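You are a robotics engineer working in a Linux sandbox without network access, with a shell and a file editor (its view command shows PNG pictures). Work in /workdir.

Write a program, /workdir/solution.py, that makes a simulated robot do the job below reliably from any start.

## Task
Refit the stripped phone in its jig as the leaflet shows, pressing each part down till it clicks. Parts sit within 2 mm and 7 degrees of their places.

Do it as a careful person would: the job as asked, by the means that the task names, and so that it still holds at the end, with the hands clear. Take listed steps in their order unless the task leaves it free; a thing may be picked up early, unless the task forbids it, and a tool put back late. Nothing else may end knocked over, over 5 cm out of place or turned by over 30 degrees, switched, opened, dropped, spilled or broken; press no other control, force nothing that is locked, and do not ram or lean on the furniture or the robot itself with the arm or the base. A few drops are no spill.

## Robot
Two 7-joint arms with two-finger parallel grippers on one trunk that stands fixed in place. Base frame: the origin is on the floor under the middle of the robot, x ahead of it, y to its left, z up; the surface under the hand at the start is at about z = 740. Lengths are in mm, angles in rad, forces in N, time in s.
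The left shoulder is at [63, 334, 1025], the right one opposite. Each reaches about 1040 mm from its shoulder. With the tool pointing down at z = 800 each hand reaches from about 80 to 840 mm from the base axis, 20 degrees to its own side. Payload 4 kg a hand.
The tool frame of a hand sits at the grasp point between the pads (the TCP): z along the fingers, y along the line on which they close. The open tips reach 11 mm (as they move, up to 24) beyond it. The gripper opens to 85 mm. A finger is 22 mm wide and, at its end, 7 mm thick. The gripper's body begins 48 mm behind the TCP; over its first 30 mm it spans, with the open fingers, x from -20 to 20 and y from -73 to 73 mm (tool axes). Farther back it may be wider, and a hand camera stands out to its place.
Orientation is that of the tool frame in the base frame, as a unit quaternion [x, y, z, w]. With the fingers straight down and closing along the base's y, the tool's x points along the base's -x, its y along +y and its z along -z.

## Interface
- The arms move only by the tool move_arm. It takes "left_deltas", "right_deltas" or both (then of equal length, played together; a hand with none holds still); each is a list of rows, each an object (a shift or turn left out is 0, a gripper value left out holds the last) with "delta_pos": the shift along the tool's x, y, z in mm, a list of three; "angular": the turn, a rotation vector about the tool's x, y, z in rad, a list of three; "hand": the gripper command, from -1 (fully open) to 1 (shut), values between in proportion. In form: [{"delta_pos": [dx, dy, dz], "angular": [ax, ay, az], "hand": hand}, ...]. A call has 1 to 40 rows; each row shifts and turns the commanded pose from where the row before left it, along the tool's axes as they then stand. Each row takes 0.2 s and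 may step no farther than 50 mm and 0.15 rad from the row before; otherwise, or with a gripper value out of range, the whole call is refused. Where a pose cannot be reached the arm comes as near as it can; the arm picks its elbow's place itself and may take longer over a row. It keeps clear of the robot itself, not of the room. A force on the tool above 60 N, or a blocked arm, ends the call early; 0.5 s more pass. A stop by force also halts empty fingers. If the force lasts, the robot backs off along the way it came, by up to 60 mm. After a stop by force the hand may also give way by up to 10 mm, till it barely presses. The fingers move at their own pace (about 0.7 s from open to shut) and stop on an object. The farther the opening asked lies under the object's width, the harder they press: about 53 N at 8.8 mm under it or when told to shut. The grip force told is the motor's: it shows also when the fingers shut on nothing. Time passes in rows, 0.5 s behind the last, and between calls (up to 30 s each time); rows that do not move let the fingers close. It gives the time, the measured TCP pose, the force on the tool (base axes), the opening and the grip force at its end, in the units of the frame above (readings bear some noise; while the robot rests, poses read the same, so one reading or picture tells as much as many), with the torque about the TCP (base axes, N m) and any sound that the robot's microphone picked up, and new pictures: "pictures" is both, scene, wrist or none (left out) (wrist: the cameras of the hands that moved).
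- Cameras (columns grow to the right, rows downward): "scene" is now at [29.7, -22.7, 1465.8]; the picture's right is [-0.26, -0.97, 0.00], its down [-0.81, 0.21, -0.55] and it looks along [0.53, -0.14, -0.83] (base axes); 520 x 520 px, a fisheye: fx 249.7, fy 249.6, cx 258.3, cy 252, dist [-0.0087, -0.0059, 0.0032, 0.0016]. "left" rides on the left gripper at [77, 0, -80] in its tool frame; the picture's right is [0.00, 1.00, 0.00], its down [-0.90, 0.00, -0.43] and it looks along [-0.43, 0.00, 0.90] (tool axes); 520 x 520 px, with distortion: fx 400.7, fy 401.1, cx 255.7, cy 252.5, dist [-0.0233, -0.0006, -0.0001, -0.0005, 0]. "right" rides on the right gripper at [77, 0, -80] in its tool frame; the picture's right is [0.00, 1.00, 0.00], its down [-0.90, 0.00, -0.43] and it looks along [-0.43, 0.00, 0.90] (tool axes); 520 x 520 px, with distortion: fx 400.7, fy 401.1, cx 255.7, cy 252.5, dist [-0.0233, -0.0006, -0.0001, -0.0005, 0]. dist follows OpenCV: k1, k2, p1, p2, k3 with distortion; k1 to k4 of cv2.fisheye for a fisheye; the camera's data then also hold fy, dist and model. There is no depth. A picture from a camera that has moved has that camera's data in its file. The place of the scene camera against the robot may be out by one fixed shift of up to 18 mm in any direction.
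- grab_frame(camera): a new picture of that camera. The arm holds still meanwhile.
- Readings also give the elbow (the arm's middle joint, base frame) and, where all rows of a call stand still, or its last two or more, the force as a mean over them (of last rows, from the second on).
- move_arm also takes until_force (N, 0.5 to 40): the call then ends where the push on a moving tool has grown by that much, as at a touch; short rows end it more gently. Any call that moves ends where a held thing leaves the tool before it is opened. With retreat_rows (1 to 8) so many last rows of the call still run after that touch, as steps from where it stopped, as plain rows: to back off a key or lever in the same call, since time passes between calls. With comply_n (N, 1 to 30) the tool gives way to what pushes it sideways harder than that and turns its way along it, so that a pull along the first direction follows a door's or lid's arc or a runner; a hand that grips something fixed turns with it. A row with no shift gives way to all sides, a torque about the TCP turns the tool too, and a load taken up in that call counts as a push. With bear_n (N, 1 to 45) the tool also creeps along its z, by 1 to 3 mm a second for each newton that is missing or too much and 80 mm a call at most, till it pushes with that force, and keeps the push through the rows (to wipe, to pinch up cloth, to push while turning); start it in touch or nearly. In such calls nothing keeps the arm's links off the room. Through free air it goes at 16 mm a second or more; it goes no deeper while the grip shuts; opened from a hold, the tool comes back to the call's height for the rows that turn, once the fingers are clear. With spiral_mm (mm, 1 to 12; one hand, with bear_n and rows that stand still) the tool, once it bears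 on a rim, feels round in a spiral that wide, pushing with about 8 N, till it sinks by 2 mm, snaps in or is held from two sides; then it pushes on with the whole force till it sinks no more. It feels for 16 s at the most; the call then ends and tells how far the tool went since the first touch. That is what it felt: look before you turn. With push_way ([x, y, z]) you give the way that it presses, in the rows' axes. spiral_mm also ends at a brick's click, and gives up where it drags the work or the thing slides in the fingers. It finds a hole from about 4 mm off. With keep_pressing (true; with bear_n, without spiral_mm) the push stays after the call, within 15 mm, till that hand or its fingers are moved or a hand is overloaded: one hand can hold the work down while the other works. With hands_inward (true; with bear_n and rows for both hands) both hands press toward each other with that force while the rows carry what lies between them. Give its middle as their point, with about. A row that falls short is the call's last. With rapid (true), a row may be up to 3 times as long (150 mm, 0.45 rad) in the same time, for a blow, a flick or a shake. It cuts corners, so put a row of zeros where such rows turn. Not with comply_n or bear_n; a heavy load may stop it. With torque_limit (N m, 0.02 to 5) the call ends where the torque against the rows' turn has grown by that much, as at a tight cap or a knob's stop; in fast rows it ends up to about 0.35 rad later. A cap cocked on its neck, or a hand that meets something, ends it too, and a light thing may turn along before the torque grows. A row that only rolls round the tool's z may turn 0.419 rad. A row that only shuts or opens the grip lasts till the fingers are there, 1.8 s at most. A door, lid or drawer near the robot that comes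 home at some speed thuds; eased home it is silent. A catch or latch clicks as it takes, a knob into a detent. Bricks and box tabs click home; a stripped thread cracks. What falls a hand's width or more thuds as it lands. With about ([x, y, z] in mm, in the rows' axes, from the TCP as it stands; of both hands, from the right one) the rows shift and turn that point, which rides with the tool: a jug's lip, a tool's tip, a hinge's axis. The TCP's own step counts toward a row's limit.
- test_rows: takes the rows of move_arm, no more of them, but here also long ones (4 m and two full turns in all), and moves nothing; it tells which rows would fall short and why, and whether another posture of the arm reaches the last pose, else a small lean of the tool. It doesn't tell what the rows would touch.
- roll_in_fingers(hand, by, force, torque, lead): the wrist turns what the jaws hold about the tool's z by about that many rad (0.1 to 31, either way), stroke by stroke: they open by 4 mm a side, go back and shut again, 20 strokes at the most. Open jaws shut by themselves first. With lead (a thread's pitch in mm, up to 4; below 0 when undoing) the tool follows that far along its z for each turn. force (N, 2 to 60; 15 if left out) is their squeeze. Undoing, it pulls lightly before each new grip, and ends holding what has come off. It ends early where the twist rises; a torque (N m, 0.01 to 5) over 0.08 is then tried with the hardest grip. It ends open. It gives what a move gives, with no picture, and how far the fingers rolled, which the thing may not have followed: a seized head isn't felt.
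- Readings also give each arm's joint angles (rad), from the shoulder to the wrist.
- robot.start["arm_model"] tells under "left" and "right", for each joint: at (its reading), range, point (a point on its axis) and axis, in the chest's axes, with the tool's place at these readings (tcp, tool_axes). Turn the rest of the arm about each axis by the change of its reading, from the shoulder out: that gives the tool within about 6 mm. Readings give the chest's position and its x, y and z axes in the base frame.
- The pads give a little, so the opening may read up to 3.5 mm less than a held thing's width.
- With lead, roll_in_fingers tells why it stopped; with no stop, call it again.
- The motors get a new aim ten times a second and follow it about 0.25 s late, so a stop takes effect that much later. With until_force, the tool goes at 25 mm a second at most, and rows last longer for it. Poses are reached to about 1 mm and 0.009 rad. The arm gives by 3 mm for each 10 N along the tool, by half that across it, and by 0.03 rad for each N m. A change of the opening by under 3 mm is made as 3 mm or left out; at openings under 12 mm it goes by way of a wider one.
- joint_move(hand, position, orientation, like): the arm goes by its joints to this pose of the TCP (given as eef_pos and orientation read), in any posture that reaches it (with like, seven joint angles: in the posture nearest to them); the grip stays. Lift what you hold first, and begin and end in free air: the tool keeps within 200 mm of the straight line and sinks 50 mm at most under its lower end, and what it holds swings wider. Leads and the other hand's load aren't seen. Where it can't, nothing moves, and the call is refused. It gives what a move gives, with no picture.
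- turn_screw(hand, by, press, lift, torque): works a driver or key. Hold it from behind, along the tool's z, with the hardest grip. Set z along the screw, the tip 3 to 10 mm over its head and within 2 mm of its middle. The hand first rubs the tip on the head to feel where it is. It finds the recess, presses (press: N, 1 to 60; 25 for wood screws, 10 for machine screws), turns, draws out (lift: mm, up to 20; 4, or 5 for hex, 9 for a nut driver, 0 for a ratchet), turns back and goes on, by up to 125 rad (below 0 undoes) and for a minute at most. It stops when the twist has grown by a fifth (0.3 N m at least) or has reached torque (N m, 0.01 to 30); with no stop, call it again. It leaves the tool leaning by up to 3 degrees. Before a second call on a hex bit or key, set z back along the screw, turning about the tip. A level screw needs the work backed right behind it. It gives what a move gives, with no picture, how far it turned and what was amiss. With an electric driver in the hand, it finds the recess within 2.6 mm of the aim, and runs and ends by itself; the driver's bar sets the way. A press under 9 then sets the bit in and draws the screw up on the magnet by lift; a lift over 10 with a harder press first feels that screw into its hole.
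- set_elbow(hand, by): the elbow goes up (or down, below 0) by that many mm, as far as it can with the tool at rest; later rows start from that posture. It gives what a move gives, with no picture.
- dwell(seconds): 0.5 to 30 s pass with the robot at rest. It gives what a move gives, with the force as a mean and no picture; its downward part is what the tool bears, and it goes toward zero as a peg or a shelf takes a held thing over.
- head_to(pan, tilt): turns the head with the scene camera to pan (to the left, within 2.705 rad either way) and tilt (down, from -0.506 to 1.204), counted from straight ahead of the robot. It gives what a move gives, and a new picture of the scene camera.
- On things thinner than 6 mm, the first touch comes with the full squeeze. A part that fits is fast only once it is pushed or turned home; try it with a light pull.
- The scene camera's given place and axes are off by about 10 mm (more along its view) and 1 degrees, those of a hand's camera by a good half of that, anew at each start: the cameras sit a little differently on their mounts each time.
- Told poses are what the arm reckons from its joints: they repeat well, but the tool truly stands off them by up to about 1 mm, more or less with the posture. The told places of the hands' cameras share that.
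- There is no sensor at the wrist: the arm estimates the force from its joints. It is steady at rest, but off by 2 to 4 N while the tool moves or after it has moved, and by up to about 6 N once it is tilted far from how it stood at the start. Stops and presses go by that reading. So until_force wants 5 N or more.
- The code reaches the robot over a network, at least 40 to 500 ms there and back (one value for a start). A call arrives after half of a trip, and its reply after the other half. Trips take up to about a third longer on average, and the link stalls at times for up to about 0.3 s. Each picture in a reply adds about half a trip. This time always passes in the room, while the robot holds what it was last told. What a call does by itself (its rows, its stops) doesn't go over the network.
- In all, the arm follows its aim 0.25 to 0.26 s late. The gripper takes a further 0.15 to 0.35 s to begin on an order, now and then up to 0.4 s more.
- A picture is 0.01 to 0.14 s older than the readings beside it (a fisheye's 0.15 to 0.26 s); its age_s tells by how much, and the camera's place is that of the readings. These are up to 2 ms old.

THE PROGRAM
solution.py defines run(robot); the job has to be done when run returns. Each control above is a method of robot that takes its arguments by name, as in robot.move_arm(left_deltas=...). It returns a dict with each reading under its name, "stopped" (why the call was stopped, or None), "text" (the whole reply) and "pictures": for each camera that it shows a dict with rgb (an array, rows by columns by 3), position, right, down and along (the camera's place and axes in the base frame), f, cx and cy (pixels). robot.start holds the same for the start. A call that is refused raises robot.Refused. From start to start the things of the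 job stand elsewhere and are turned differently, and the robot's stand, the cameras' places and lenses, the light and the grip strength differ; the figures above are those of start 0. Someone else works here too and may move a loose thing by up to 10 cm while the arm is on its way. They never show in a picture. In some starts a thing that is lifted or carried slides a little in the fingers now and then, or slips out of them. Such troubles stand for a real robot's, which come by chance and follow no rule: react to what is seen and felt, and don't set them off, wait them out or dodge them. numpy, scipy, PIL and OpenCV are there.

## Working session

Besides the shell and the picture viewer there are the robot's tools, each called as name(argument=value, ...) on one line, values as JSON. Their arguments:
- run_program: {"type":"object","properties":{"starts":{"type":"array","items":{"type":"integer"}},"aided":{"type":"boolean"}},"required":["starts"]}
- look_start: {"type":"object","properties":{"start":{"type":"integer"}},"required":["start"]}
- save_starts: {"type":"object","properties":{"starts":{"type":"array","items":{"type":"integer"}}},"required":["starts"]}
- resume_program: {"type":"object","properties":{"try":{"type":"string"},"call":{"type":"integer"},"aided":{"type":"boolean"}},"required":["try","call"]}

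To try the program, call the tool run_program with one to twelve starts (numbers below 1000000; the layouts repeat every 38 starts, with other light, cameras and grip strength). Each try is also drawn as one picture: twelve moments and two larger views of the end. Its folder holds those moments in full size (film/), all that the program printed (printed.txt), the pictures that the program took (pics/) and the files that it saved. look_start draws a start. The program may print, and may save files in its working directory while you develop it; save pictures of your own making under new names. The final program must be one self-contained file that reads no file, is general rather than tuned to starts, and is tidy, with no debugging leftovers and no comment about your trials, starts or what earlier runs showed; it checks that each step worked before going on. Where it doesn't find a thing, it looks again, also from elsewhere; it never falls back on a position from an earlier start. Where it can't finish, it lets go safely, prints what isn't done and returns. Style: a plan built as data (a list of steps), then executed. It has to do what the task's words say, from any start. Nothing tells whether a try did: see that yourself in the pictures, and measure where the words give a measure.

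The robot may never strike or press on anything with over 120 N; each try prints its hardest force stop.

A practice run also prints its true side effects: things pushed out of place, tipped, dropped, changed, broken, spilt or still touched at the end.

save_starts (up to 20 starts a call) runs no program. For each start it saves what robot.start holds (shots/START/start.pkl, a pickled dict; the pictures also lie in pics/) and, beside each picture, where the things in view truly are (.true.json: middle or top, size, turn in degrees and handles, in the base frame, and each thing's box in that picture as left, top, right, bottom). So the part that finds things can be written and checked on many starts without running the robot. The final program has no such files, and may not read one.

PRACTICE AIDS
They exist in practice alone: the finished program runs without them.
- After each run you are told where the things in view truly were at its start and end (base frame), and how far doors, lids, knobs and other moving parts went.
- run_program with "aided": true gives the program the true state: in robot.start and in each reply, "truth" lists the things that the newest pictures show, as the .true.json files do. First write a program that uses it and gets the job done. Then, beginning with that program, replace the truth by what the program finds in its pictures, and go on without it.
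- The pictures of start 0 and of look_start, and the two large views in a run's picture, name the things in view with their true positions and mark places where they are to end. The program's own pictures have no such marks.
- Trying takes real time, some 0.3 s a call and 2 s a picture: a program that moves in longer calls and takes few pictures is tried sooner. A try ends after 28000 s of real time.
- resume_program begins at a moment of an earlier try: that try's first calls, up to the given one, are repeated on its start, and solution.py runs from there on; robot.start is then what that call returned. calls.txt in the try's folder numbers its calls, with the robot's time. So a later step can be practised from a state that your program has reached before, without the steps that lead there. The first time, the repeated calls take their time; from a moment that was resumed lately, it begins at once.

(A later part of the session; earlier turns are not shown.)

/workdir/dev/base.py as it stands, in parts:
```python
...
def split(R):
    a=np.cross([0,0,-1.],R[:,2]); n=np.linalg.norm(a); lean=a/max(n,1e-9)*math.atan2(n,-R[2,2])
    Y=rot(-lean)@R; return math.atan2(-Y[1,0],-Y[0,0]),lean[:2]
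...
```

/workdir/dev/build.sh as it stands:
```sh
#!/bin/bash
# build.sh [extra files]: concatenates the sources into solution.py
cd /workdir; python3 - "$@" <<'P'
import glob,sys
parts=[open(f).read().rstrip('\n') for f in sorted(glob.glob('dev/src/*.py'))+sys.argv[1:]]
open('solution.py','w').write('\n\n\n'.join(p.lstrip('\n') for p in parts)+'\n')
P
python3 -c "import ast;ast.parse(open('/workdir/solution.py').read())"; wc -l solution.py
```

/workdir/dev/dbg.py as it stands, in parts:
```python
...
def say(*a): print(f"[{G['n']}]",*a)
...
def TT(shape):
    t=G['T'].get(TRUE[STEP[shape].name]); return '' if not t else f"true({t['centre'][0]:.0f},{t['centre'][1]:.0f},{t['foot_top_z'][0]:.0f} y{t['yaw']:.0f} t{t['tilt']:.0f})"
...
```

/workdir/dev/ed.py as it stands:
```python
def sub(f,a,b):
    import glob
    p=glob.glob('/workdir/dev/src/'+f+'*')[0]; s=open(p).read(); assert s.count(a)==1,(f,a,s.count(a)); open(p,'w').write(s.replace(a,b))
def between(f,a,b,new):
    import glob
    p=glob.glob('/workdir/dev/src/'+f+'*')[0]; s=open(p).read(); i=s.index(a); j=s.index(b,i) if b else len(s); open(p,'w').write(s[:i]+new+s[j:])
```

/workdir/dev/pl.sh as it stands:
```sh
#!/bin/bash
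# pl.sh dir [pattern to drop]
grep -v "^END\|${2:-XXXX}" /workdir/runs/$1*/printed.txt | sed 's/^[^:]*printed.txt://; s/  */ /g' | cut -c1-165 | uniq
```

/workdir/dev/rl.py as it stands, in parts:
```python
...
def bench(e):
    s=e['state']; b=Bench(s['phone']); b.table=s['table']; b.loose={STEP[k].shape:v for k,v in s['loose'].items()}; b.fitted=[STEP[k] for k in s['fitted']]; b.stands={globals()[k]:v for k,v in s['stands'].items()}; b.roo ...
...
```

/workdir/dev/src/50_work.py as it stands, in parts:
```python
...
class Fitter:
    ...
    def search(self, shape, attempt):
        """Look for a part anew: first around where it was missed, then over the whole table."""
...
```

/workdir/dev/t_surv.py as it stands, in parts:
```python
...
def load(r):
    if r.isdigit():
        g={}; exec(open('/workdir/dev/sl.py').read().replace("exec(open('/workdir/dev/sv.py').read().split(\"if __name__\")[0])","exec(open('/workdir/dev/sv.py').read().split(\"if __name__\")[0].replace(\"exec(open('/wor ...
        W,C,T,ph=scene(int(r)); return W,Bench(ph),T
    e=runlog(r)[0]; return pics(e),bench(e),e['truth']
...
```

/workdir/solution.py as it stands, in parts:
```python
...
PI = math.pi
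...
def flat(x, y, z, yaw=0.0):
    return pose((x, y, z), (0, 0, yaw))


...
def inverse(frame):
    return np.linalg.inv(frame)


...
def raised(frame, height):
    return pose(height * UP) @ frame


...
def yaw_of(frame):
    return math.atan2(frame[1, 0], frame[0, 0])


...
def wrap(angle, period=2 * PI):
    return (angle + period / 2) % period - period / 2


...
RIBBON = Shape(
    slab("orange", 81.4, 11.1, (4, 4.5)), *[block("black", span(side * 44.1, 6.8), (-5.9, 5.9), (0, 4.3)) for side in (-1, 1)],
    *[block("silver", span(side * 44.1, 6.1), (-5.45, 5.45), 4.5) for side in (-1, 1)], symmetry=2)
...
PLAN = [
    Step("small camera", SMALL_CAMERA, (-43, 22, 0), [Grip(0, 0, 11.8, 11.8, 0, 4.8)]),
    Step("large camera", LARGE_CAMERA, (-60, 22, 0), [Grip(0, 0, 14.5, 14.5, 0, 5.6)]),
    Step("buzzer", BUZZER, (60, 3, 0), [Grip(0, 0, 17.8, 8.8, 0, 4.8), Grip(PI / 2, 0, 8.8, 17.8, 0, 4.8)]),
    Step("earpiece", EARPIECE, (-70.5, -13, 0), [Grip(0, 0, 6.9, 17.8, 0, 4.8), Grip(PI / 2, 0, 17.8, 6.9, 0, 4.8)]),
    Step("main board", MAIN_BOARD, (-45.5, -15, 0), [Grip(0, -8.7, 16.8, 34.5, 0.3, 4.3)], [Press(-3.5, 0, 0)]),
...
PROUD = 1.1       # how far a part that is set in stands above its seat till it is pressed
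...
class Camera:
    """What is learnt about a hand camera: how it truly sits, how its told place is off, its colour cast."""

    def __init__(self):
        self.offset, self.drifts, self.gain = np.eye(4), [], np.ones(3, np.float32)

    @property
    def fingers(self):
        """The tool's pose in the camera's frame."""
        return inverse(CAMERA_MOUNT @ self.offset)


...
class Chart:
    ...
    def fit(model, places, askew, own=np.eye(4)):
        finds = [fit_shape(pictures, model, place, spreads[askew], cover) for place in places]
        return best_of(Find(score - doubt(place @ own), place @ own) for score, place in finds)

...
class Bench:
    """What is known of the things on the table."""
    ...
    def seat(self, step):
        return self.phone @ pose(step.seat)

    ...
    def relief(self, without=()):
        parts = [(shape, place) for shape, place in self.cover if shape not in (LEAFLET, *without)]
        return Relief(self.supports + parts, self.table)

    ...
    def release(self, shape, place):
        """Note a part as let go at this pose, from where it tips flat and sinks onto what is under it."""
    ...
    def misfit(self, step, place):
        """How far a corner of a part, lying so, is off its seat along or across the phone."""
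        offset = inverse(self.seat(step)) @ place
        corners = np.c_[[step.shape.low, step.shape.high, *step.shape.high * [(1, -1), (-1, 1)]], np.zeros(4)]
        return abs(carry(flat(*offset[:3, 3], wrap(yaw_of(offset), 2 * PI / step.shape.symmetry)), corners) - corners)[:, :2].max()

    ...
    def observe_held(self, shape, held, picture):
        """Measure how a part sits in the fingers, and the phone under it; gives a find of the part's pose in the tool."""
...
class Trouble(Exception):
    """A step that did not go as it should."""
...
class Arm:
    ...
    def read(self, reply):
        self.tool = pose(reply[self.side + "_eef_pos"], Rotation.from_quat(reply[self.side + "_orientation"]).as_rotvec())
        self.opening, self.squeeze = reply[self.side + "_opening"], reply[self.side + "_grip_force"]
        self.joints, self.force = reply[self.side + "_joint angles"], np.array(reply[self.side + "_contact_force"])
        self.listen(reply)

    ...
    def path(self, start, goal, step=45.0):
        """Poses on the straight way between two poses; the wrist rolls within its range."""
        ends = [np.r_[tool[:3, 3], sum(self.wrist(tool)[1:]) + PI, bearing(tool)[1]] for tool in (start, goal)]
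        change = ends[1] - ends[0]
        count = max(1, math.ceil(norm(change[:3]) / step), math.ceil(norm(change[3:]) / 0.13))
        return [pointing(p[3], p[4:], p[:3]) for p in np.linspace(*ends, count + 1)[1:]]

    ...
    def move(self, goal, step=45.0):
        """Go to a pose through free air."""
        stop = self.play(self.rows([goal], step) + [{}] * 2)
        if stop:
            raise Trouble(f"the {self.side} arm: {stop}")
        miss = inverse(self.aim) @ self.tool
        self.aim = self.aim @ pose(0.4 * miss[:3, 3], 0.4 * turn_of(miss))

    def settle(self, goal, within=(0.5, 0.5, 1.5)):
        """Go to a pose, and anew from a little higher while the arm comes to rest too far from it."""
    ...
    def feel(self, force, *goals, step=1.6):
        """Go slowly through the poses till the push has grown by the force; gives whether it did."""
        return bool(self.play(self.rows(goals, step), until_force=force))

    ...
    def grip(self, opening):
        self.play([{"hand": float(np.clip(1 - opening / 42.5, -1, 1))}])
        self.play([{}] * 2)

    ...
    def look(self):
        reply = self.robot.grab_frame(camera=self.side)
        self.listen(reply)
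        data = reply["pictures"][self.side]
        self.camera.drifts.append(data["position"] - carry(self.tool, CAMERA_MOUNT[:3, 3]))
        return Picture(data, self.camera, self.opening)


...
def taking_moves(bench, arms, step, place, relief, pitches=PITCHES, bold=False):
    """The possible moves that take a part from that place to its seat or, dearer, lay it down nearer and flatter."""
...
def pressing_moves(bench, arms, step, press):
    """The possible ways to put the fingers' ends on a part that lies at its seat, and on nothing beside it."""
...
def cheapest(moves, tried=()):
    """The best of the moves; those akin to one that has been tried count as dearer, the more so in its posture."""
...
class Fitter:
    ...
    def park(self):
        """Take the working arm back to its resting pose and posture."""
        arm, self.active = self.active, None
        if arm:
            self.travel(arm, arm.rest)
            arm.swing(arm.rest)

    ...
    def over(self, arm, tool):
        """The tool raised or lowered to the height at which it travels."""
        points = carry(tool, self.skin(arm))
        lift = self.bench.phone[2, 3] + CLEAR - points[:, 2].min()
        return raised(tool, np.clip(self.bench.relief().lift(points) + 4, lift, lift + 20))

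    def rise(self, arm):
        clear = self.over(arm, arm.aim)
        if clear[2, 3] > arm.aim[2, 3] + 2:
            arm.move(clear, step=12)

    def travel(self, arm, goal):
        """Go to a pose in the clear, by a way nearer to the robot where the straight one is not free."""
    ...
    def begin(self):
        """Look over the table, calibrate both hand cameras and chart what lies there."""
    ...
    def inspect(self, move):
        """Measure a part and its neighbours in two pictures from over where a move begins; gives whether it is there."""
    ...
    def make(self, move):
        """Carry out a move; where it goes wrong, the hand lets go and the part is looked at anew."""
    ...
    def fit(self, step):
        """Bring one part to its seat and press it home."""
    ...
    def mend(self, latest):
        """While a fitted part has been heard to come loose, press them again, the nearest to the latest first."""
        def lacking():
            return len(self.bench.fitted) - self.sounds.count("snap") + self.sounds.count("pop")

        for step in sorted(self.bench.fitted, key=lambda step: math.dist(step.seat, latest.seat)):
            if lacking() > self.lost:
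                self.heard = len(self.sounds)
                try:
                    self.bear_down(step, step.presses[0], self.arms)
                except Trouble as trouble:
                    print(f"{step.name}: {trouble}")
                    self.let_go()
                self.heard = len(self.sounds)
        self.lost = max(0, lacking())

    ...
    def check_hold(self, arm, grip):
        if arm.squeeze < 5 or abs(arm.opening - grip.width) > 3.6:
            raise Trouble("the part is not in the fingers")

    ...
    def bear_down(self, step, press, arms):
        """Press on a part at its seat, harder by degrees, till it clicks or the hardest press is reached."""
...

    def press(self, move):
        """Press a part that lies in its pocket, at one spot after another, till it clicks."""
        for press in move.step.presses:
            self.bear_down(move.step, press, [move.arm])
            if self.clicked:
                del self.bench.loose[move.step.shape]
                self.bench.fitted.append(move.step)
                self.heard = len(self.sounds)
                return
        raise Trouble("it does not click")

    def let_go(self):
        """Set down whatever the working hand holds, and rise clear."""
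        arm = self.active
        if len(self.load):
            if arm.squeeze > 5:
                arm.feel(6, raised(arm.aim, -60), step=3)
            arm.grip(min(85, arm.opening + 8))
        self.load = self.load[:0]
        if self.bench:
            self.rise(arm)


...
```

```bash
cd /workdir; cp -r dev/src dev/src_v5; python3 - <<'P'
exec(open('dev/ed.py').read())
between('50','''    def press(self, move):''','''    def let_go''','''    def press(self, move):
        """Press a part that lies in its pocket, at one spot after another, till it clicks.

        A pop after its click may come from a part under it, so these are then pressed as well."""
        step = move.step
        spots = [(step, press) for press in step.presses]
        beneath = [(other, other.presses[0]) for other in self.bench.fitted_near(step)[:3]]
        for number, (part, press) in enumerate(spots + spots[:1] + beneath):
            if number >= len(spots) and "snap" not in self.sounds[self.heard:]:
                break
            self.bear_down(part, press, [move.arm] if part is step else self.arms)
            if self.clicked:
                del self.bench.loose[step.shape]
                self.bench.fitted.append(step)
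                self.heard = len(self.sounds)
                return
        raise Trouble("it does not click")

''')
sub('50','''sorted(self.bench.fitted, key=lambda step: math.dist(step.seat, latest.seat))''','''self.bench.fitted_near(latest)''')
sub('27','''    @property
    def cover(self):''','''    def fitted_near(self, step):
        """The fitted parts, the nearest to a part's seat first."""
        return sorted(self.fitted, key=lambda other: math.dist(other.seat, step.seat) - other.shape.size.max() / 2)

    @property
    def cover(self):''')
P
cat > dev/x_rib.py <<'P'
# experiment: ways to set the ribbon in
import random
BY={s.name:s for s in PLAN}
def ENDS(b,p):
    o=inverse(b.seat(BY['ribbon']))@p; y=wrap(yaw_of(o),PI); return f"u {o[0,3]:.2f} near {o[1,3]-44*y:.2f} far {o[1,3]+44*y:.2f} z {o[2,3]:.2f}"
_set_in=Fitter.set_in
def _s(f,move,held):
    arm,step,b,mode=move.arm,move.step,f.bench,G.get('mode')
    if step.shape is not RIBBON or not mode: return _set_in(f,move,held)
    f.travel(arm,f.over(arm,b.seat(step)@inverse(held))); f.check_hold(arm,move.grip)
    held=b.observe_held(step.shape,held,arm.look()).place
    for attempt in range(2):
        goal=raised(b.seat(step),PROUD)@G['off']@inverse(held)
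        if mode=='touch': arm.settle(raised(goal,6)); arm.feel(6,raised(goal,-8))
        else:
            if attempt or 1: arm.move(raised(goal,5),step=15)
            arm.move(raised(goal,{'hover':1.0,'wide':1.0,'low':0.2}[mode]),step=2)
        f.check_hold(arm,move.grip)
        held=b.observe_held(step.shape,held,arm.look()).place
        say('RIB',mode,'down',attempt,ENDS(b,arm.tool@held),'F',arm.force,'miss',(arm.tool-goal)[:3,3])
        if b.misfit(step,arm.tool@held@inverse(G['off']))<0.5: break
    arm.grip(move.grip.width+(9 if mode=='wide' else 4))
    h=b.observe_held(step.shape,held,arm.look()).place
    say('RIB',mode,'open',0,ENDS(b,arm.tool@h))
    b.release(step.shape,arm.tool@held); f.load=f.load[:0]; f.rise(arm); raise Trouble('trial')
Fitter.set_in=_s
_rel=Bench.release
def _r(b,shape,place):
    if shape not in b.loose: _rel(b,shape,place)
Bench.release=_r
def _x(robot):
    g=random.Random(int(robot.start['pictures']['scene']['rgb'].sum()))
    f=Fitter(robot); f.begin(); b=f.bench
    for n in ('main board','charging board','battery'): f.fit(BY[n])
    st=BY['ribbon']; modes=['touch','hover','wide','low']; g.shuffle(modes); G['off']=np.eye(4)
    def best(): return cheapest(m for m in taking_moves(b,f.arms,st,b.loose[RIBBON],b.relief(without=[RIBBON])) if m.kind=='seat')
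    for k,mode in enumerate(modes*3+['hover',None]):
        m=best()
        if m is None or not f.inspect(m): break
        say('RIB',G.get('mode'),'rest',0,ENDS(b,b.loose[RIBBON]),TT(RIBBON)); G['mode']=mode
        if k==12:
            far=g.choice([-1,1])*g.uniform(.7,1.3); G['off']=flat(0,far/2,0,far/88)
        m=best()
        if mode is None or m is None or f.sounds.count('snap')-f.sounds.count('pop')>3: break
        f.make(m); f.tried=[]
    G['mode']=None
    if RIBBON in b.loose and b.misfit(st,b.loose[RIBBON])<1.8: f.make(cheapest(pressing_moves(b,f.arms,st,st.presses[0])))
    if st not in b.fitted: f.fit(st)
    f.fit(BY['plug guard']); f.park()
    for n in ('main board','ribbon link','plug guard','charging board'): t=G['T'][n]; say('RIB end',n,t['foot_top_z'],t['centre'],t['yaw'],t['tilt'])
    say('RIB sounds',f.sounds)
_run=_x
MOST_MOVES=10
P
dev/build.sh dev/dbg.py dev/x_rib.py; python3 -c "
import ast,sys
sys.path.insert(0,'.')
import solution"
```

```text
1933 solution.py
```

run_program(starts=[251,248,237,238,239,240,246,252,259,261,263,264], aided=true)

```text
start 251: the program ran to its end; ended at 1177 s after 563 calls; force stops 0; side effects: none; picture: runs/038_start251/film.png
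truly, at the start (base frame, mm): large camera middle [686.0, 171.0, 755.0], turned -89.0 degrees; small camera middle [729.0, 0.0, 743.0], turned -73.0 degrees; earpiece middle [436.0, 259.0, 742.0], turned -46.0 degrees; camera clamp middle [624.0, 275.0, 755.0], turned -89.0 degrees; main board middle [539.0, 410.0, 742.0], turned -10.0 degrees; plug guard middle [509.0, 206.0, 743.0], turned -115.0 degrees; buzzer motor middle [737.0, -195.0, 742.0], turned -113.0 degrees; charging board middle [616.0, -305.0, 747.0], turned -133.0 degrees; speaker box middle [531.0, -296.0, 755.0], turned -105.0 degrees; flat battery pack middle [626.0, -223.0, 754.0], turned -105.0 degrees; ribbon link middle [683.0, -269.0, 754.0], turned -105.0 degrees; beige module board middle [601.0, -247.0, 746.0], turned -105.0 degrees; grey module board middle [630.0, 230.0, 746.0], turned -89.0 degrees; stripped phone middle [626.0, -5.0, 762.0], turned -90.0 degrees; refit leaflet middle [906.0, 102.0, 873.0], turned -85.0 degrees
truly, at the end (base frame, mm): main board middle [611.0, 41.0, 762.0], turned -90.0 degrees; plug guard middle [607.0, 29.0, 764.0], turned -89.0 degrees; charging board middle [607.0, -65.0, 763.0], turned -91.0 degrees; speaker box middle [531.0, -296.0, 755.0], turned -105.0 degrees; flat battery pack middle [626.0, -14.0, 763.0], turned -89.0 degrees; ribbon link middle [607.0, -15.0, 764.0], turned -90.0 degrees; beige module board middle [601.0, -247.0, 746.0], turned -105.0 degrees; grey module board middle [630.0, 231.0, 746.0], turned -89.0 degrees; stripped phone middle [626.0, -5.0, 762.0], turned -90.0 degrees

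start 248: the program ran to its end; ended at 818 s after 428 calls; force stops 0; side effects: none; picture: runs/038_start248/film.png
truly, at the start (base frame, mm): large camera middle [686.0, 213.0, 755.0], turned -86.0 degrees; small camera middle [855.0, 333.0, 743.0], turned 151.0 degrees; earpiece middle [510.0, 224.0, 742.0], turned -155.0 degrees; camera clamp middle [619.0, 314.0, 755.0], turned -86.0 degrees; main board middle [867.0, 258.0, 742.0], turned -12.0 degrees; plug guard middle [462.0, 366.0, 743.0], turned 153.0 degrees; buzzer motor middle [565.0, -80.0, 747.0], turned -7.0 degrees; charging board middle [559.0, -326.0, 742.0], turned 49.0 degrees; speaker box middle [457.0, -217.0, 755.0], turned -99.0 degrees; flat battery pack middle [544.0, -134.0, 754.0], turned -99.0 degrees; ribbon link middle [605.0, -175.0, 754.0], turned -99.0 degrees; grey module board middle [627.0, 269.0, 746.0], turned -86.0 degrees; beige module board middle [521.0, -161.0, 746.0], turned -99.0 degrees; stripped phone middle [626.0, 45.0, 762.0], turned -90.0 degrees; refit leaflet middle [853.0, -74.0, 873.0], turned -70.0 degrees
truly, at the end (base frame, mm): main board middle [611.0, 90.0, 762.0], turned -90.0 degrees; plug guard middle [607.0, 79.0, 764.0], turned 90.0 degrees; charging board middle [607.0, -15.0, 762.0], turned -89.0 degrees; speaker box middle [457.0, -217.0, 755.0], turned -99.0 degrees; flat battery pack middle [626.0, 36.0, 763.0], turned -90.0 degrees; ribbon link middle [607.0, 35.0, 764.0], turned -89.0 degrees; beige module board middle [521.0, -161.0, 746.0], turned -99.0 degrees; grey module board middle [627.0, 269.0, 746.0], turned -86.0 degrees; stripped phone middle [626.0, 45.0, 762.0], turned -90.0 degrees

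start 237: the program ran to its end; ended at 698 s after 321 calls; force stops 0; side effects: none; picture: runs/038_start237/film.png
truly, at the start (base frame, mm): large camera middle [796.0, 285.0, 755.0], turned -70.0 degrees; small camera middle [445.0, 27.0, 743.0], turned 7.0 degrees; earpiece middle [533.0, -3.0, 742.0], turned 23.0 degrees; camera clamp middle [704.0, 363.0, 755.0], turned -70.0 degrees; main board middle [522.0, 388.0, 742.0], turned 8.0 degrees; plug guard middle [555.0, 191.0, 743.0], turned 135.0 degrees; buzzer motor middle [773.0, -16.0, 742.0], turned -151.0 degrees; charging board middle [702.0, -91.0, 747.0], turned 79.0 degrees; speaker box middle [621.0, -276.0, 755.0], turned -64.0 degrees; flat battery pack middle [644.0, -158.0, 754.0], turned -64.0 degrees; ribbon link middle [717.0, -155.0, 754.0], turned -64.0 degrees; beige module board middle [641.0, -193.0, 746.0], turned -64.0 degrees; stripped phone middle [626.0, 45.0, 762.0], turned -90.0 degrees; grey module board middle [724.0, 323.0, 746.0], turned -70.0 degrees
truly, at the end (base frame, mm): earpiece middle [533.0, -3.0, 742.0], turned 23.0 degrees; main board middle [611.0, 91.0, 762.0], turned -90.0 degrees; plug guard middle [607.0, 79.0, 764.0], turned 90.0 degrees; charging board middle [607.0, -15.0, 762.0], turned -90.0 degrees; flat battery pack middle [626.0, 36.0, 763.0], turned -89.0 degrees; ribbon link middle [607.0, 35.0, 764.0], turned -90.0 degrees; beige module board middle [641.0, -193.0, 746.0], turned -64.0 degrees; grey module board middle [724.0, 323.0, 746.0], turned -70.0 degrees; stripped phone middle [626.0, 45.0, 762.0], turned -90.0 degrees

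start 238: the program crashed; ended at 433 s after 165 calls; force stops 0; side effects: none; picture: runs/038_start238/film.png
truly, at the start (base frame, mm): large camera middle [594.0, 186.0, 755.0], turned -91.0 degrees; small camera middle [722.0, 147.0, 743.0], turned 116.0 degrees; earpiece middle [561.0, 347.0, 742.0], turned 82.0 degrees; camera clamp middle [537.0, 293.0, 755.0], turned -91.0 degrees; main board middle [467.0, 233.0, 747.0], turned 119.0 degrees; plug guard middle [439.0, 31.0, 743.0], turned -80.0 degrees; buzzer motor middle [406.0, -199.0, 742.0], turned -74.0 degrees; charging board middle [514.0, -39.0, 742.0], turned 78.0 degrees; speaker box middle [607.0, -301.0, 755.0], turned -87.0 degrees; flat battery pack middle [675.0, -202.0, 754.0], turned -87.0 degrees; ribbon link middle [744.0, -228.0, 754.0], turned -87.0 degrees; beige module board middle [659.0, -233.0, 746.0], turned -87.0 degrees; grey module board middle [541.0, 248.0, 746.0], turned -91.0 degrees; stripped phone middle [626.0, -5.0, 762.0], turned -90.0 degrees
truly, at the end (base frame, mm): large camera middle [594.0, 186.0, 755.0], turned -91.0 degrees; camera clamp middle [537.0, 293.0, 755.0], turned -91.0 degrees; main board middle [509.0, 153.0, 746.0], turned 179.0 degrees; plug guard middle [439.0, 31.0, 743.0], turned -80.0 degrees; charging board middle [514.0, -39.0, 742.0], turned 78.0 degrees; flat battery pack middle [675.0, -202.0, 754.0], turned -87.0 degrees; ribbon link middle [744.0, -228.0, 754.0], turned -87.0 degrees; grey module board middle [540.0, 248.0, 746.0], turned -91.0 degrees; stripped phone middle [626.0, -5.0, 762.0], turned -90.0 degrees; refit leaflet middle [895.0, 0.0, 873.0], turned -93.0 degrees
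                                                                                                                                                                                                                                                                                                                                                                                                                                                                                                                                                                                                                                                                                                                                                                                                                                                                                                                                                                                                                                                                                                                                                                                                                                                                                                                                                                                                                                                                                                                                                                                                                                                                                                                                                                                                                                     
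Traceback (most recent call last):
  File "solution.py", line 1877, in run
    try: _run(Spy(robot))
         ~~~~^^^^^^^^^^^^
  File "solution.py", line 1914, in _x
    for n in ('main board','charging board','battery'): f.fit(BY[n])
                                                        ~~~~~^^^^^^^
  File "solution.py", line 1600, in fit
    raise Unfinished(f"the {step.name} could not be " + ("fitted" if step.shape in self.bench.loose else "found"))
<run_path>.Unfinished: the main board could not be fitted

start 239: the program ran to its end; ended at 1054 s after 574 calls; force stops 0; side effects: none; picture: runs/038_start239/film.png
truly, at the start (base frame, mm): large camera middle [570.0, 142.0, 755.0], turned -113.0 degrees; small camera middle [505.0, 30.0, 743.0], turned -5.0 degrees; earpiece middle [494.0, 218.0, 747.0], turned 38.0 degrees; camera clamp middle [556.0, 262.0, 755.0], turned -113.0 degrees; main board middle [474.0, -20.0, 742.0], turned -129.0 degrees; plug guard middle [490.0, 160.0, 748.0], turned -131.0 degrees; buzzer motor middle [709.0, 15.0, 742.0], turned 51.0 degrees; charging board middle [707.0, -156.0, 742.0], turned -31.0 degrees; speaker box middle [612.0, -394.0, 755.0], turned -89.0 degrees; flat battery pack middle [683.0, -297.0, 754.0], turned -89.0 degrees; ribbon link middle [751.0, -326.0, 754.0], turned -89.0 degrees; grey module board middle [543.0, 219.0, 746.0], turned -113.0 degrees; stripped phone middle [626.0, -55.0, 762.0], turned -90.0 degrees; beige module board middle [666.0, -327.0, 746.0], turned -89.0 degrees
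truly, at the end (base frame, mm): small camera middle [505.0, 30.0, 743.0], turned -5.0 degrees; main board middle [611.0, -9.0, 762.0], turned -89.0 degrees; plug guard middle [607.0, -21.0, 764.0], turned -90.0 degrees; buzzer motor middle [709.0, 15.0, 742.0], turned 51.0 degrees; charging board middle [607.0, -115.0, 762.0], turned -91.0 degrees; flat battery pack middle [626.0, -64.0, 763.0], turned -90.0 degrees; ribbon link middle [608.0, -65.0, 764.0], turned -90.0 degrees; grey module board middle [543.0, 219.0, 746.0], turned -113.0 degrees; beige module board middle [666.0, -327.0, 746.0], turned -89.0 degrees; stripped phone middle [626.0, -55.0, 762.0], turned -90.0 degrees

start 240: the program ran to its end; ended at 625 s after 348 calls; force stops 0; side effects: none; picture: runs/038_start240/film.png
truly, at the start (base frame, mm): large camera middle [571.0, 194.0, 755.0], turned -117.0 degrees; small camera middle [723.0, 156.0, 743.0], turned 59.0 degrees; earpiece middle [544.0, 204.0, 747.0], turned -176.0 degrees; camera clamp middle [565.0, 315.0, 755.0], turned -117.0 degrees; main board middle [719.0, 73.0, 742.0], turned 85.0 degrees; plug guard middle [534.0, 9.0, 743.0], turned -104.0 degrees; buzzer motor middle [697.0, -177.0, 742.0], turned -91.0 degrees; charging board middle [533.0, -288.0, 747.0], turned -103.0 degrees; speaker box middle [498.0, -336.0, 755.0], turned -77.0 degrees; flat battery pack middle [548.0, -227.0, 754.0], turned -77.0 degrees; ribbon link middle [620.0, -242.0, 754.0], turned -77.0 degrees; beige module board middle [538.0, -261.0, 746.0], turned -77.0 degrees; grey module board middle [549.0, 273.0, 746.0], turned -117.0 degrees; stripped phone middle [626.0, -5.0, 762.0], turned -90.0 degrees
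truly, at the end (base frame, mm): main board middle [611.0, 41.0, 762.0], turned -90.0 degrees; plug guard middle [607.0, 30.0, 764.0], turned -89.0 degrees; speaker box middle [498.0, -336.0, 755.0], turned -77.0 degrees; flat battery pack middle [626.0, -13.0, 763.0], turned -90.0 degrees; ribbon link middle [607.0, -14.0, 764.0], turned -90.0 degrees; beige module board middle [538.0, -261.0, 746.0], turned -77.0 degrees; grey module board middle [549.0, 273.0, 746.0], turned -117.0 degrees; stripped phone middle [626.0, -4.0, 762.0], turned -90.0 degrees

start 246: the program ran to its end; ended at 951 s after 548 calls; force stops 0; side effects: none; picture: runs/038_start246/film.png
truly, at the start (base frame, mm): large camera middle [648.0, 91.0, 755.0], turned -118.0 degrees; small camera middle [535.0, -131.0, 743.0], turned -96.0 degrees; earpiece middle [684.0, 357.0, 742.0], turned -98.0 degrees; camera clamp middle [644.0, 212.0, 755.0], turned -118.0 degrees; main board middle [481.0, -73.0, 742.0], turned 166.0 degrees; buzzer motor middle [581.0, -294.0, 747.0], turned 85.0 degrees; charging board middle [704.0, -88.0, 742.0], turned 45.0 degrees; speaker box middle [450.0, -345.0, 755.0], turned -94.0 degrees; flat battery pack middle [529.0, -255.0, 754.0], turned -94.0 degrees; ribbon link middle [594.0, -290.0, 754.0], turned -94.0 degrees; grey module board middle [627.0, 170.0, 746.0], turned -118.0 degrees; stripped phone middle [626.0, -55.0, 762.0], turned -90.0 degrees; beige module board middle [509.0, -284.0, 746.0], turned -94.0 degrees
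truly, at the end (base frame, mm): large camera middle [648.0, 91.0, 755.0], turned -118.0 degrees; main board middle [611.0, -9.0, 762.0], turned -90.0 degrees; plug guard middle [607.0, -21.0, 764.0], turned -90.0 degrees; charging board middle [607.0, -115.0, 762.0], turned -90.0 degrees; speaker box middle [450.0, -345.0, 755.0], turned -94.0 degrees; flat battery pack middle [626.0, -64.0, 763.0], turned -90.0 degrees; ribbon link middle [608.0, -65.0, 764.0], turned -89.0 degrees; beige module board middle [509.0, -284.0, 746.0], turned -94.0 degrees; grey module board middle [627.0, 170.0, 746.0], turned -118.0 degrees; stripped phone middle [626.0, -55.0, 762.0], turned -90.0 degrees

start 252: the program ran to its end; ended at 688 s after 348 calls; force stops 0; side effects: none; picture: runs/038_start252/film.png
truly, at the start (base frame, mm): large camera middle [678.0, 171.0, 755.0], turned -85.0 degrees; small camera middle [476.0, 244.0, 743.0], turned 30.0 degrees; earpiece middle [614.0, 397.0, 742.0], turned -169.0 degrees; camera clamp middle [610.0, 271.0, 755.0], turned -85.0 degrees; main board middle [735.0, 364.0, 742.0], turned -16.0 degrees; plug guard middle [562.0, 160.0, 748.0], turned -112.0 degrees; buzzer motor middle [738.0, -143.0, 742.0], turned -103.0 degrees; charging board middle [731.0, -236.0, 742.0], turned 79.0 degrees; speaker box middle [452.0, -332.0, 755.0], turned -106.0 degrees; flat battery pack middle [549.0, -261.0, 754.0], turned -106.0 degrees; ribbon link middle [605.0, -308.0, 754.0], turned -106.0 degrees; grey module board middle [618.0, 227.0, 746.0], turned -85.0 degrees; beige module board middle [523.0, -285.0, 746.0], turned -106.0 degrees; stripped phone middle [626.0, -5.0, 762.0], turned -90.0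 degrees
truly, at the end (base frame, mm): main board middle [611.0, 41.0, 762.0], turned -90.0 degrees; plug guard middle [607.0, 30.0, 764.0], turned -91.0 degrees; charging board middle [607.0, -64.0, 763.0], turned -90.0 degrees; speaker box middle [452.0, -332.0, 755.0], turned -106.0 degrees; flat battery pack middle [626.0, -13.0, 763.0], turned -90.0 degrees; ribbon link middle [607.0, -14.0, 764.0], turned -90.0 degrees; beige module board middle [523.0, -285.0, 746.0], turned -106.0 degrees; grey module board middle [618.0, 227.0, 746.0], turned -85.0 degrees; stripped phone middle [626.0, -4.0, 762.0], turned -90.0 degrees

start 259: the program ran to its end; ended at 1119 s after 596 calls; force stops 0; side effects: none; picture: runs/038_start259/film.png
truly, at the start (base frame, mm): large camera middle [677.0, 231.0, 755.0], turned -67.0 degrees; small camera middle [778.0, 21.0, 743.0], turned -112.0 degrees; earpiece middle [522.0, 261.0, 747.0], turned -116.0 degrees; camera clamp middle [580.0, 304.0, 755.0], turned -67.0 degrees; main board middle [761.0, 102.0, 742.0], turned -68.0 degrees; plug guard middle [752.0, 284.0, 743.0], turned 131.0 degrees; buzzer motor middle [751.0, -302.0, 747.0], turned -128.0 degrees; charging board middle [456.0, -202.0, 742.0], turned 156.0 degrees; speaker box middle [633.0, -366.0, 755.0], turned -82.0 degrees; flat battery pack middle [693.0, -262.0, 754.0], turned -82.0 degrees; ribbon link middle [763.0, -282.0, 754.0], turned -82.0 degrees; beige module board middle [679.0, -294.0, 746.0], turned -82.0 degrees; grey module board middle [602.0, 265.0, 746.0], turned -67.0 degrees; stripped phone middle [676.0, -5.0, 762.0], turned -90.0 degrees
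truly, at the end (base frame, mm): main board middle [661.0, 40.0, 762.0], turned -90.0 degrees; plug guard middle [657.0, 29.0, 764.0], turned 90.0 degrees; charging board middle [657.0, -65.0, 763.0], turned -90.0 degrees; flat battery pack middle [676.0, -14.0, 763.0], turned -90.0 degrees; ribbon link middle [657.0, -15.0, 764.0], turned -90.0 degrees; grey module board middle [602.0, 265.0, 746.0], turned -67.0 degrees; beige module board middle [679.0, -294.0, 746.0], turned -82.0 degrees

start 261: the program ran to its end; ended at 1054 s after 599 calls; force stops 0; side effects: none; picture: runs/038_start261/film.png
truly, at the start (base frame, mm): large camera middle [731.0, 171.0, 755.0], turned -86.0 degrees; small camera middle [736.0, 116.0, 743.0], turned -172.0 degrees; earpiece middle [481.0, 249.0, 742.0], turned -141.0 degrees; camera clamp middle [665.0, 272.0, 755.0], turned -86.0 degrees; main board middle [689.0, 361.0, 742.0], turned -177.0 degrees; plug guard middle [531.0, 147.0, 743.0], turned -46.0 degrees; charging board middle [463.0, -166.0, 742.0], turned 68.0 degrees; speaker box middle [659.0, -370.0, 755.0], turned -76.0 degrees; flat battery pack middle [708.0, -261.0, 754.0], turned -76.0 degrees; ribbon link middle [780.0, -274.0, 754.0], turned -76.0 degrees; grey module board middle [673.0, 228.0, 746.0], turned -86.0 degrees; stripped phone middle [676.0, -5.0, 762.0], turned -90.0 degrees
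truly, at the end (base frame, mm): main board middle [661.0, 41.0, 762.0], turned -90.0 degrees; plug guard middle [657.0, 29.0, 764.0], turned -90.0 degrees; buzzer motor middle [750.0, 45.0, 742.0], turned 148.0 degrees; charging board middle [657.0, -65.0, 762.0], turned -90.0 degrees; flat battery pack middle [676.0, -14.0, 763.0], turned -90.0 degrees; ribbon link middle [657.0, -15.0, 764.0], turned -90.0 degrees; grey module board middle [673.0, 228.0, 746.0], turned -86.0 degrees; beige module board middle [698.0, -294.0, 746.0], turned -76.0 degrees

start 263: the program ran to its end; ended at 523 s after 300 calls; force stops 0; side effects: none; picture: runs/038_start263/film.png
truly, at the start (base frame, mm): large camera middle [692.0, 274.0, 755.0], turned -87.0 degrees; small camera middle [797.0, 422.0, 743.0], turned 35.0 degrees; earpiece middle [703.0, 158.0, 742.0], turned 93.0 degrees; camera clamp middle [626.0, 376.0, 755.0], turned -87.0 degrees; main board middle [570.0, 277.0, 747.0], turned 21.0 degrees; plug guard middle [453.0, 360.0, 743.0], turned 132.0 degrees; buzzer motor middle [494.0, 18.0, 742.0], turned 74.0 degrees; charging board middle [566.0, -96.0, 747.0], turned -102.0 degrees; speaker box middle [611.0, -195.0, 755.0], turned -92.0 degrees; flat battery pack middle [686.0, -101.0, 754.0], turned -92.0 degrees; ribbon link middle [752.0, -133.0, 754.0], turned -92.0 degrees; grey module board middle [634.0, 331.0, 746.0], turned -87.0 degrees; stripped phone middle [626.0, 95.0, 762.0], turned -90.0 degrees; beige module board middle [667.0, -131.0, 746.0], turned -92.0 degrees
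truly, at the end (base frame, mm): earpiece middle [703.0, 158.0, 742.0], turned 93.0 degrees; main board middle [611.0, 140.0, 762.0], turned -90.0 degrees; plug guard middle [607.0, 129.0, 764.0], turned 90.0 degrees; charging board middle [607.0, 35.0, 762.0], turned -90.0 degrees; flat battery pack middle [626.0, 86.0, 763.0], turned -90.0 degrees; ribbon link middle [607.0, 85.0, 764.0], turned -89.0 degrees; grey module board middle [634.0, 331.0, 746.0], turned -87.0 degrees; stripped phone middle [626.0, 95.0, 762.0], turned -90.0 degrees; beige module board middle [667.0, -131.0, 746.0], turned -92.0 degrees

start 264: the program ran to its end; ended at 721 s after 381 calls; force stops 0; side effects: none; picture: runs/038_start264/film.png
truly, at the start (base frame, mm): large camera middle [664.0, 216.0, 755.0], turned -85.0 degrees; small camera middle [579.0, 146.0, 743.0], turned 36.0 degrees; earpiece middle [709.0, 81.0, 742.0], turned 176.0 degrees; camera clamp middle [596.0, 316.0, 755.0], turned -85.0 degrees; main board middle [421.0, 62.0, 742.0], turned -87.0 degrees; plug guard middle [537.0, 52.0, 743.0], turned 97.0 degrees; buzzer motor middle [517.0, 113.0, 742.0], turned -5.0 degrees; charging board middle [528.0, -57.0, 742.0], turned 135.0 degrees; speaker box middle [477.0, -311.0, 755.0], turned -117.0 degrees; flat battery pack middle [585.0, -259.0, 754.0], turned -117.0 degrees; ribbon link middle [631.0, -316.0, 754.0], turned -117.0 degrees; beige module board middle [555.0, -278.0, 746.0], turned -117.0 degrees; stripped phone middle [626.0, -5.0, 762.0], turned -90.0 degrees; grey module board middle [605.0, 272.0, 746.0], turned -85.0 degrees
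truly, at the end (base frame, mm): main board middle [611.0, 41.0, 762.0], turned -89.0 degrees; charging board middle [607.0, -64.0, 762.0], turned -90.0 degrees; speaker box middle [477.0, -311.0, 755.0], turned -117.0 degrees; flat battery pack middle [626.0, -13.0, 763.0], turned -90.0 degrees; ribbon link middle [608.0, -14.0, 764.0], turned -88.0 degrees; beige module board middle [555.0, -278.0, 746.0], turned -117.0 degrees; grey module board middle [605.0, 272.0, 746.0], turned -85.0 degrees; stripped phone middle [626.0, -4.0, 762.0], turned -90.0 degrees
```

```bash
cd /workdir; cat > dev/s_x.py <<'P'
import glob,re,sys,numpy as np,collections
np.set_printoptions(precision=2,suppress=True)
R=collections.defaultdict(list)
for d in sorted(glob.glob(f'/workdir/runs/{sys.argv[1]}_*')):
    T=open(d+'/printed.txt').read().split('\n'); last={}
    for l in T:
        m=re.search(r'RIB (\w+) (\w+) (\d) u (\S+) near (\S+) far (\S+) z (\S+)',l)
        if m:
            mode,k=m[1],m[2]; v=np.array([float(x) for x in m.groups()[3:]])
            if k=='down': R[mode,'down'].append(v); last={'down':v}
            elif k=='open': R[mode,'open-down'].append(v-last['down']); last['open']=v
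            elif 'open' in last: R[mode,'rest-open'].append(v-last['open']); R[mode,'rest-down'].append(v-last['down']); R[mode,'rest'].append(v); rest=v; last={}
    print(d[-3:],[re.sub(r'.*RIB ','',l)[:62] for l in T if 'RIB' in l and ' rest ' in l][-1:],sum(' rest ' in l for l in T),[re.sub(r'.*RIB end ','',l)[:26] for l in T if 'RIB end' in l][:2],[l.split(']')[0][1:]+l.split('heard:')[1].split("'")[0] for l in T if 'heard' in l][3:])
for k in sorted(R): a=np.array(R[k]); print(k,len(a),'med',np.median(a,0),'mad',1.48*np.median(abs(a-np.median(a,0)),0),'rms',np.sqrt((a**2).mean(0)))
P
python3 dev/s_x.py 038; dev/pl.sh 038_start238 | awk '/choose main/{f=1} f' | head -70
```

```text
237 ['wide rest 0 u 0.40 near 0.20 far 0.56 z 0.79 true(608,39,763 y'] 3 ['main board [760.0, 765.0] ', 'ribbon link [762.0, 766.0]'] ['276 snap', '316 snap']
238 [] 0 [] []
239 ['hover rest 0 u -0.15 near 0.34 far 0.65 z 0.89 true(607,-64,76'] 5 ['main board [760.0, 765.0] ', 'ribbon link [761.0, 766.0]'] ['209 pop', '220 snap', '529 snap', '569 snap']
240 ['wide rest 0 u 0.16 near 0.35 far -0.33 z 0.38 true(607,-14,763'] 3 ['main board [760.0, 765.0] ', 'ribbon link [762.0, 766.0]'] ['287 snap', '288 pop', '289 snap', '290 pop', '325 snap', '343 snap']
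246 ['low rest 0 u -0.50 near -0.82 far 1.36 z 1.91 true(607,-64,763'] 9 ['main board [760.0, 765.0] ', 'ribbon link [762.0, 767.0]'] ['435 snap', '437 pop', '438 snap', '443 pop', '444 snap', '445 pop', '481 snap', '505 snap, pop', '526 snap', '527 pop', '535 snap', '536 pop', '544 snap']
248 ['wide rest 0 u -0.41 near 0.17 far 0.13 z 0.90 true(607,35,763 '] 3 ['main board [760.0, 765.0] ', 'ribbon link [762.0, 766.0]'] ['381 snap', '424 snap']
251 ['hover rest 0 u -2.13 near 0.48 far 0.62 z 0.85 true(608,-13,76'] 7 ['main board [760.0, 765.0] ', 'ribbon link [762.0, 766.0]'] ['520 snap', '558 snap']
252 ['hover rest 0 u 0.00 near 0.40 far -0.84 z 0.38 true(607,-15,76'] 3 ['main board [760.0, 765.0] ', 'ribbon link [762.0, 766.0]'] ['198 pop', '207 snap', '297 snap', '343 snap']
259 ['hover rest 0 u -0.03 near -0.12 far -0.71 z 1.36 true(657,-15,'] 14 ['main board [760.0, 765.0] ', 'ribbon link [762.0, 766.0]'] ['553 snap', '575 snap']
261 ['wide rest 0 u -0.36 near -0.58 far 0.57 z 0.93 true(657,-14,76'] 9 ['main board [760.0, 765.0] ', 'ribbon link [762.0, 766.0]'] ['548 snap', '594 snap']
263 ['low rest 0 u -0.11 near 0.13 far -1.01 z 1.16 true(606,85,763 '] 2 ['main board [760.0, 765.0] ', 'ribbon link [762.0, 766.0]'] ['254 snap', '295 snap']
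264 ['hover rest 0 u -0.24 near 0.69 far 1.32 z 1.04 true(608,-14,76'] 2 ['main board [760.0, 765.0] ', 'ribbon link [762.0, 767.0]'] ['267 snap', '268 pop', '276 snap', '277 pop', '314 snap', '359 snap', '360 pop', '368 snap', '369 pop', '376 snap']
('hover', 'down') 19 med [ 0.18 -0.02 -0.02  2.22] mad [0.27 0.46 0.4  0.7 ] rms [0.33 0.4  0.56 2.26]
('hover', 'open-down') 14 med [-0.7   0.06  0.16  0.04] mad [0.34 0.1  0.62 0.18] rms [0.89 0.23 0.64 0.5 ]
('hover', 'rest') 14 med [-0.08  0.18 -0.14  0.97] mad [0.13 0.38 0.93 0.41] rms [0.6  0.34 0.68 1.09]
('hover', 'rest-down') 14 med [-0.24  0.13  0.14 -0.9 ] mad [0.18 0.3  0.53 0.48] rms [0.62 0.37 0.53 1.23]
('hover', 'rest-open') 14 med [ 0.31  0.1   0.07 -0.96] mad [0.24 0.26 0.5  0.54] rms [0.5  0.21 0.49 1.09]
('low', 'down') 19 med [0.14 0.07 0.02 1.32] mad [0.28 0.33 0.4  0.3 ] rms [0.38 0.36 0.46 1.37]
('low', 'open-down') 14 med [-0.36  0.    0.1   0.04] mad [0.28 0.29 0.29 0.13] rms [0.49 0.28 0.62 0.22]
('low', 'rest') 14 med [-0.14  0.06  0.01  0.92] mad [0.17 0.27 0.52 0.38] rms [0.27 0.32 0.59 1.06]
('low', 'rest-down') 14 med [-0.27  0.16  0.04 -0.08] mad [0.31 0.31 0.35 0.43] rms [0.43 0.42 0.42 0.58]
('low', 'rest-open') 14 med [ 0.21  0.14  0.1  -0.18] mad [0.33 0.19 0.47 0.61] rms [0.27 0.29 0.41 0.68]
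('touch', 'down') 24 med [0.12 0.26 0.09 0.68] mad [0.38 0.43 0.52 0.57] rms [0.43 0.43 0.52 0.89]
('touch', 'open-down') 16 med [ 0.38  0.06 -0.15 -0.4 ] mad [0.57 0.14 0.44 0.54] rms [0.61 0.34 0.82 0.59]
('touch', 'rest') 7 med [-0.16  0.3  -0.27  0.82] mad [0.24 0.25 0.37 0.25] rms [0.36 0.34 0.77 0.99]
('touch', 'rest-down') 7 med [-0.23  0.07 -0.24  0.05] mad [0.68 0.31 0.28 0.37] rms [0.45 0.27 0.84 0.49]
('touch', 'rest-open') 7 med [-0.28  0.26  0.03  0.06] mad [0.31 0.16 0.37 0.56] rms [0.47 0.28 0.33 0.63]
('wide', 'down') 20 med [ 0.23  0.03 -0.03  2.26] mad [0.44 0.36 0.47 0.49] rms [0.39 0.35 0.44 2.17]
('wide', 'open-down') 12 med [-0.53  0.1   0.72  0.02] mad [0.31 0.33 0.81 0.1 ] rms [1.31 0.52 0.94 0.43]
('wide', 'rest') 12 med [-0.11  0.2  -0.06  0.95] mad [0.13 0.29 0.41 0.27] rms [0.23 0.59 0.47 1.01]
('wide', 'rest-down') 12 med [-0.2   0.03 -0.06 -1.17] mad [0.19 0.38 0.45 0.61] rms [0.38 0.52 0.51 1.22]
('wide', 'rest-open') 12 med [ 0.24 -0.09 -0.85 -1.05] mad [0.33 0.04 0.27 0.41] rms [1.23 0.13 0.85 1.12]
[58] choose main board seat left cost 1.79 open 44 w 34.5 put 0 lean 0.00 at [471.9 225. 770.1] yaw 2.08
[66] measure main board 0.70 (467.2,232.7,745.4 y118.8 t0) true(467,233,745 y119 t0) 
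[66] choose main board seat left cost 0.99 open 44 w 34.5 put 0 lean 0.00 at [471.5 224.9 770. ] yaw 2.07
[66] MAKE main board seat
[69] feel F6 True miss [-0.28 -0.04 6.7 ] z 766.7
[73] grip 30.5 -> 34.8 16.0N z 769.4
[75] move_arm [] stopped in row 10 (left hand): the held thing left the tool; the commanded pose is now the measured one
main board: the left arm: stopped in row 10 (left hand): the held thing left the tool; the commanded pose is now the measured one
[77] after true(512,160,745 y173 t0) (522.4,149.1,747.8 y-176.3 t0)
[77] choose main board seat left cost 1.23 open 44 w 34.5 put 0 lean 0.00 at [531.1 149.7 772.7] yaw -3.08
[83] measure main board 0.69 (512.2,160.4,745.7 y172.9 t0) true(512,160,745 y173 t0) 
[83] choose main board push left cost 25.19 open 35 by [-14. 0.] lean 0.00 at [546.9 159.3 771. ] yaw -3.14
[83] MAKE main board push
[89] feel F6 True miss [ 0.19 0.18 11.59] z 768.6
[90] feel F15 False miss [ 0.79 -0.42 0.2 ] z 768.8
[92] after true(504,160,745 y179 t0) (503.1,160.1,745.8 y172.9 t0)
[92] choose main board push left cost 25.53 open 35 by [ 0. 14.] lean 0.00 at [511.7 129. 771. ] yaw -3.14
[98] measure main board 0.67 (503.6,159.4,745.6 y178.7 t0) true(504,160,745 y179 t0) 
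[98] choose main board push left cost 25.53 open 35 by [ 0. 14.] lean 0.00 at [512.3 129.2 771. ] yaw -3.14
[98] MAKE main board push
[103] feel F15 False miss [ 0.06 -0.32 0.61] z 771.6
[105] after true(504,159,745 y179 t0) (503.7,169.1,745.8 y178.7 t0)
[105] choose main board push left cost 27.01 open 35 by [-14. 0.] lean 0.00 at [532.4 168.9 771. ] yaw 1.57
[111] measure main board 0.70 (503.6,159.5,744.9 y178.8 t0) true(504,159,745 y179 t0) 
[111] choose main board push left cost 25.94 open 35 by [ 10. -10.] lean 0.20 at [486.9 181.7 772.7] yaw 0.79
[117] measure main board 0.72 (503.6,159.3,744.7 y178.9 t0) true(504,159,745 y179 t0) 
[117] choose main board push left cost 25.56 open 35 by [ 10. -10.] lean 0.20 at [486.6 181.8 772.7] yaw 0.79
[117] MAKE main board push
[124] feel F6 True miss [-0.23 0.14 11.59] z 770.3
[125] feel F15 False miss [-0.03 0.24 0.2 ] z 770.5
[127] after true(509,153,740 y179 t12) (510.4,152.4,745.6 y178.9 t0)
[127] choose main board push left cost 25.76 open 35 by [-10. 10.] lean 0.00 at [543.1 128.2 770.8] yaw 2.36
[135] measure main board 0.63 (509.6,153.1,745.0 y179.1 t13) true(509,153,740 y179 t12) 
[135] choose main board drag left cost 5.70 open 35 by [-35. -35.] lean 0.00 at [518.2 152.1 777.1] yaw 2.36
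[139] measure main board 0.62 (508.9,154.0,743.0 y179.0 t13) true(509,153,740 y179 t12) 
[139] choose main board drag left cost 5.70 open 35 by [-35. -35.] lean 0.00 at [518.3 152.3 777.7] yaw 2.36
[139] MAKE main board drag
[146] feel F6 True miss [ 0.52 -0.8 9.1 ] z 772.8
[147] feel F25 False miss [-0.03 1.86 -0.1 ] z 769.7
[148] after true(509,153,740 y179 t12) (474.1,119.9,744.8 y179.0 t13)
[148] choose main board push left cost 4.02 open 35 by [ 13. -13.] lean 0.00 at [450.4 151.3 767. ] yaw 2.36
[156] measure main board 0.64 (509.0,153.2,743.7 y179.6 t11) true(509,153,740 y179 t12) 
[156] choose main board push right cost 6.56 open 35 by [-17. -29.] lean 0.65 at [531.6 188. 772.7] yaw 2.62
[161] move_arm ['right hand out of reach, approached as far as the arm can: r'] None
main board: the right arm: out of reach
[161] choose main board push right cost 5.83 open 35 by [-17. -29.] lean 0.65 at [531.6 188. 772.7] yaw 2.62
[162] move_arm ['right hand out of reach, approached as far as the arm can: r'] None
main board: the right arm: out of reach
[162] choose main board push right cost 5.83 open 35 by [-17. -29.] lean 0.65 at [531.6 188. 772.7] yaw 2.62
[163] move_arm ['right hand out of reach, approached as far as the arm can: r'] None
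main board: the right arm: out of reach
[163] choose main board push right cost 5.83 open 35 by [-17. -29.] lean 0.65 at [531.6 188. 772.7] yaw 2.62
[164] move_arm ['right hand out of reach, approached as far as the arm can: r'] None
main board: the right arm: out of reach
[164] choose main board push right cost 5.83 open 35 by [-17. -29.] lean 0.65 at [531.6 188. 772.7] yaw 2.62
[165] move_arm ['right hand out of reach, approached as far as the arm can: r'] None
main board: the right arm: out of reach
Traceback (most recent call last):
 File "solution.py", line 1877, in run
 try: _run(Spy(robot))
 ~~~~^^^^^^^^^^^^
 File "solution.py", line 1914, in _x
 for n in ('main board','charging board','battery'): f.fit(BY[n])
 ~~~~~^^^^^^^
 File "solution.py", line 1600, in fit
 raise Unfinished(f"the {step.name} could not be " + ("fitted" if step.shape in self.bench.loose else "found"))
```

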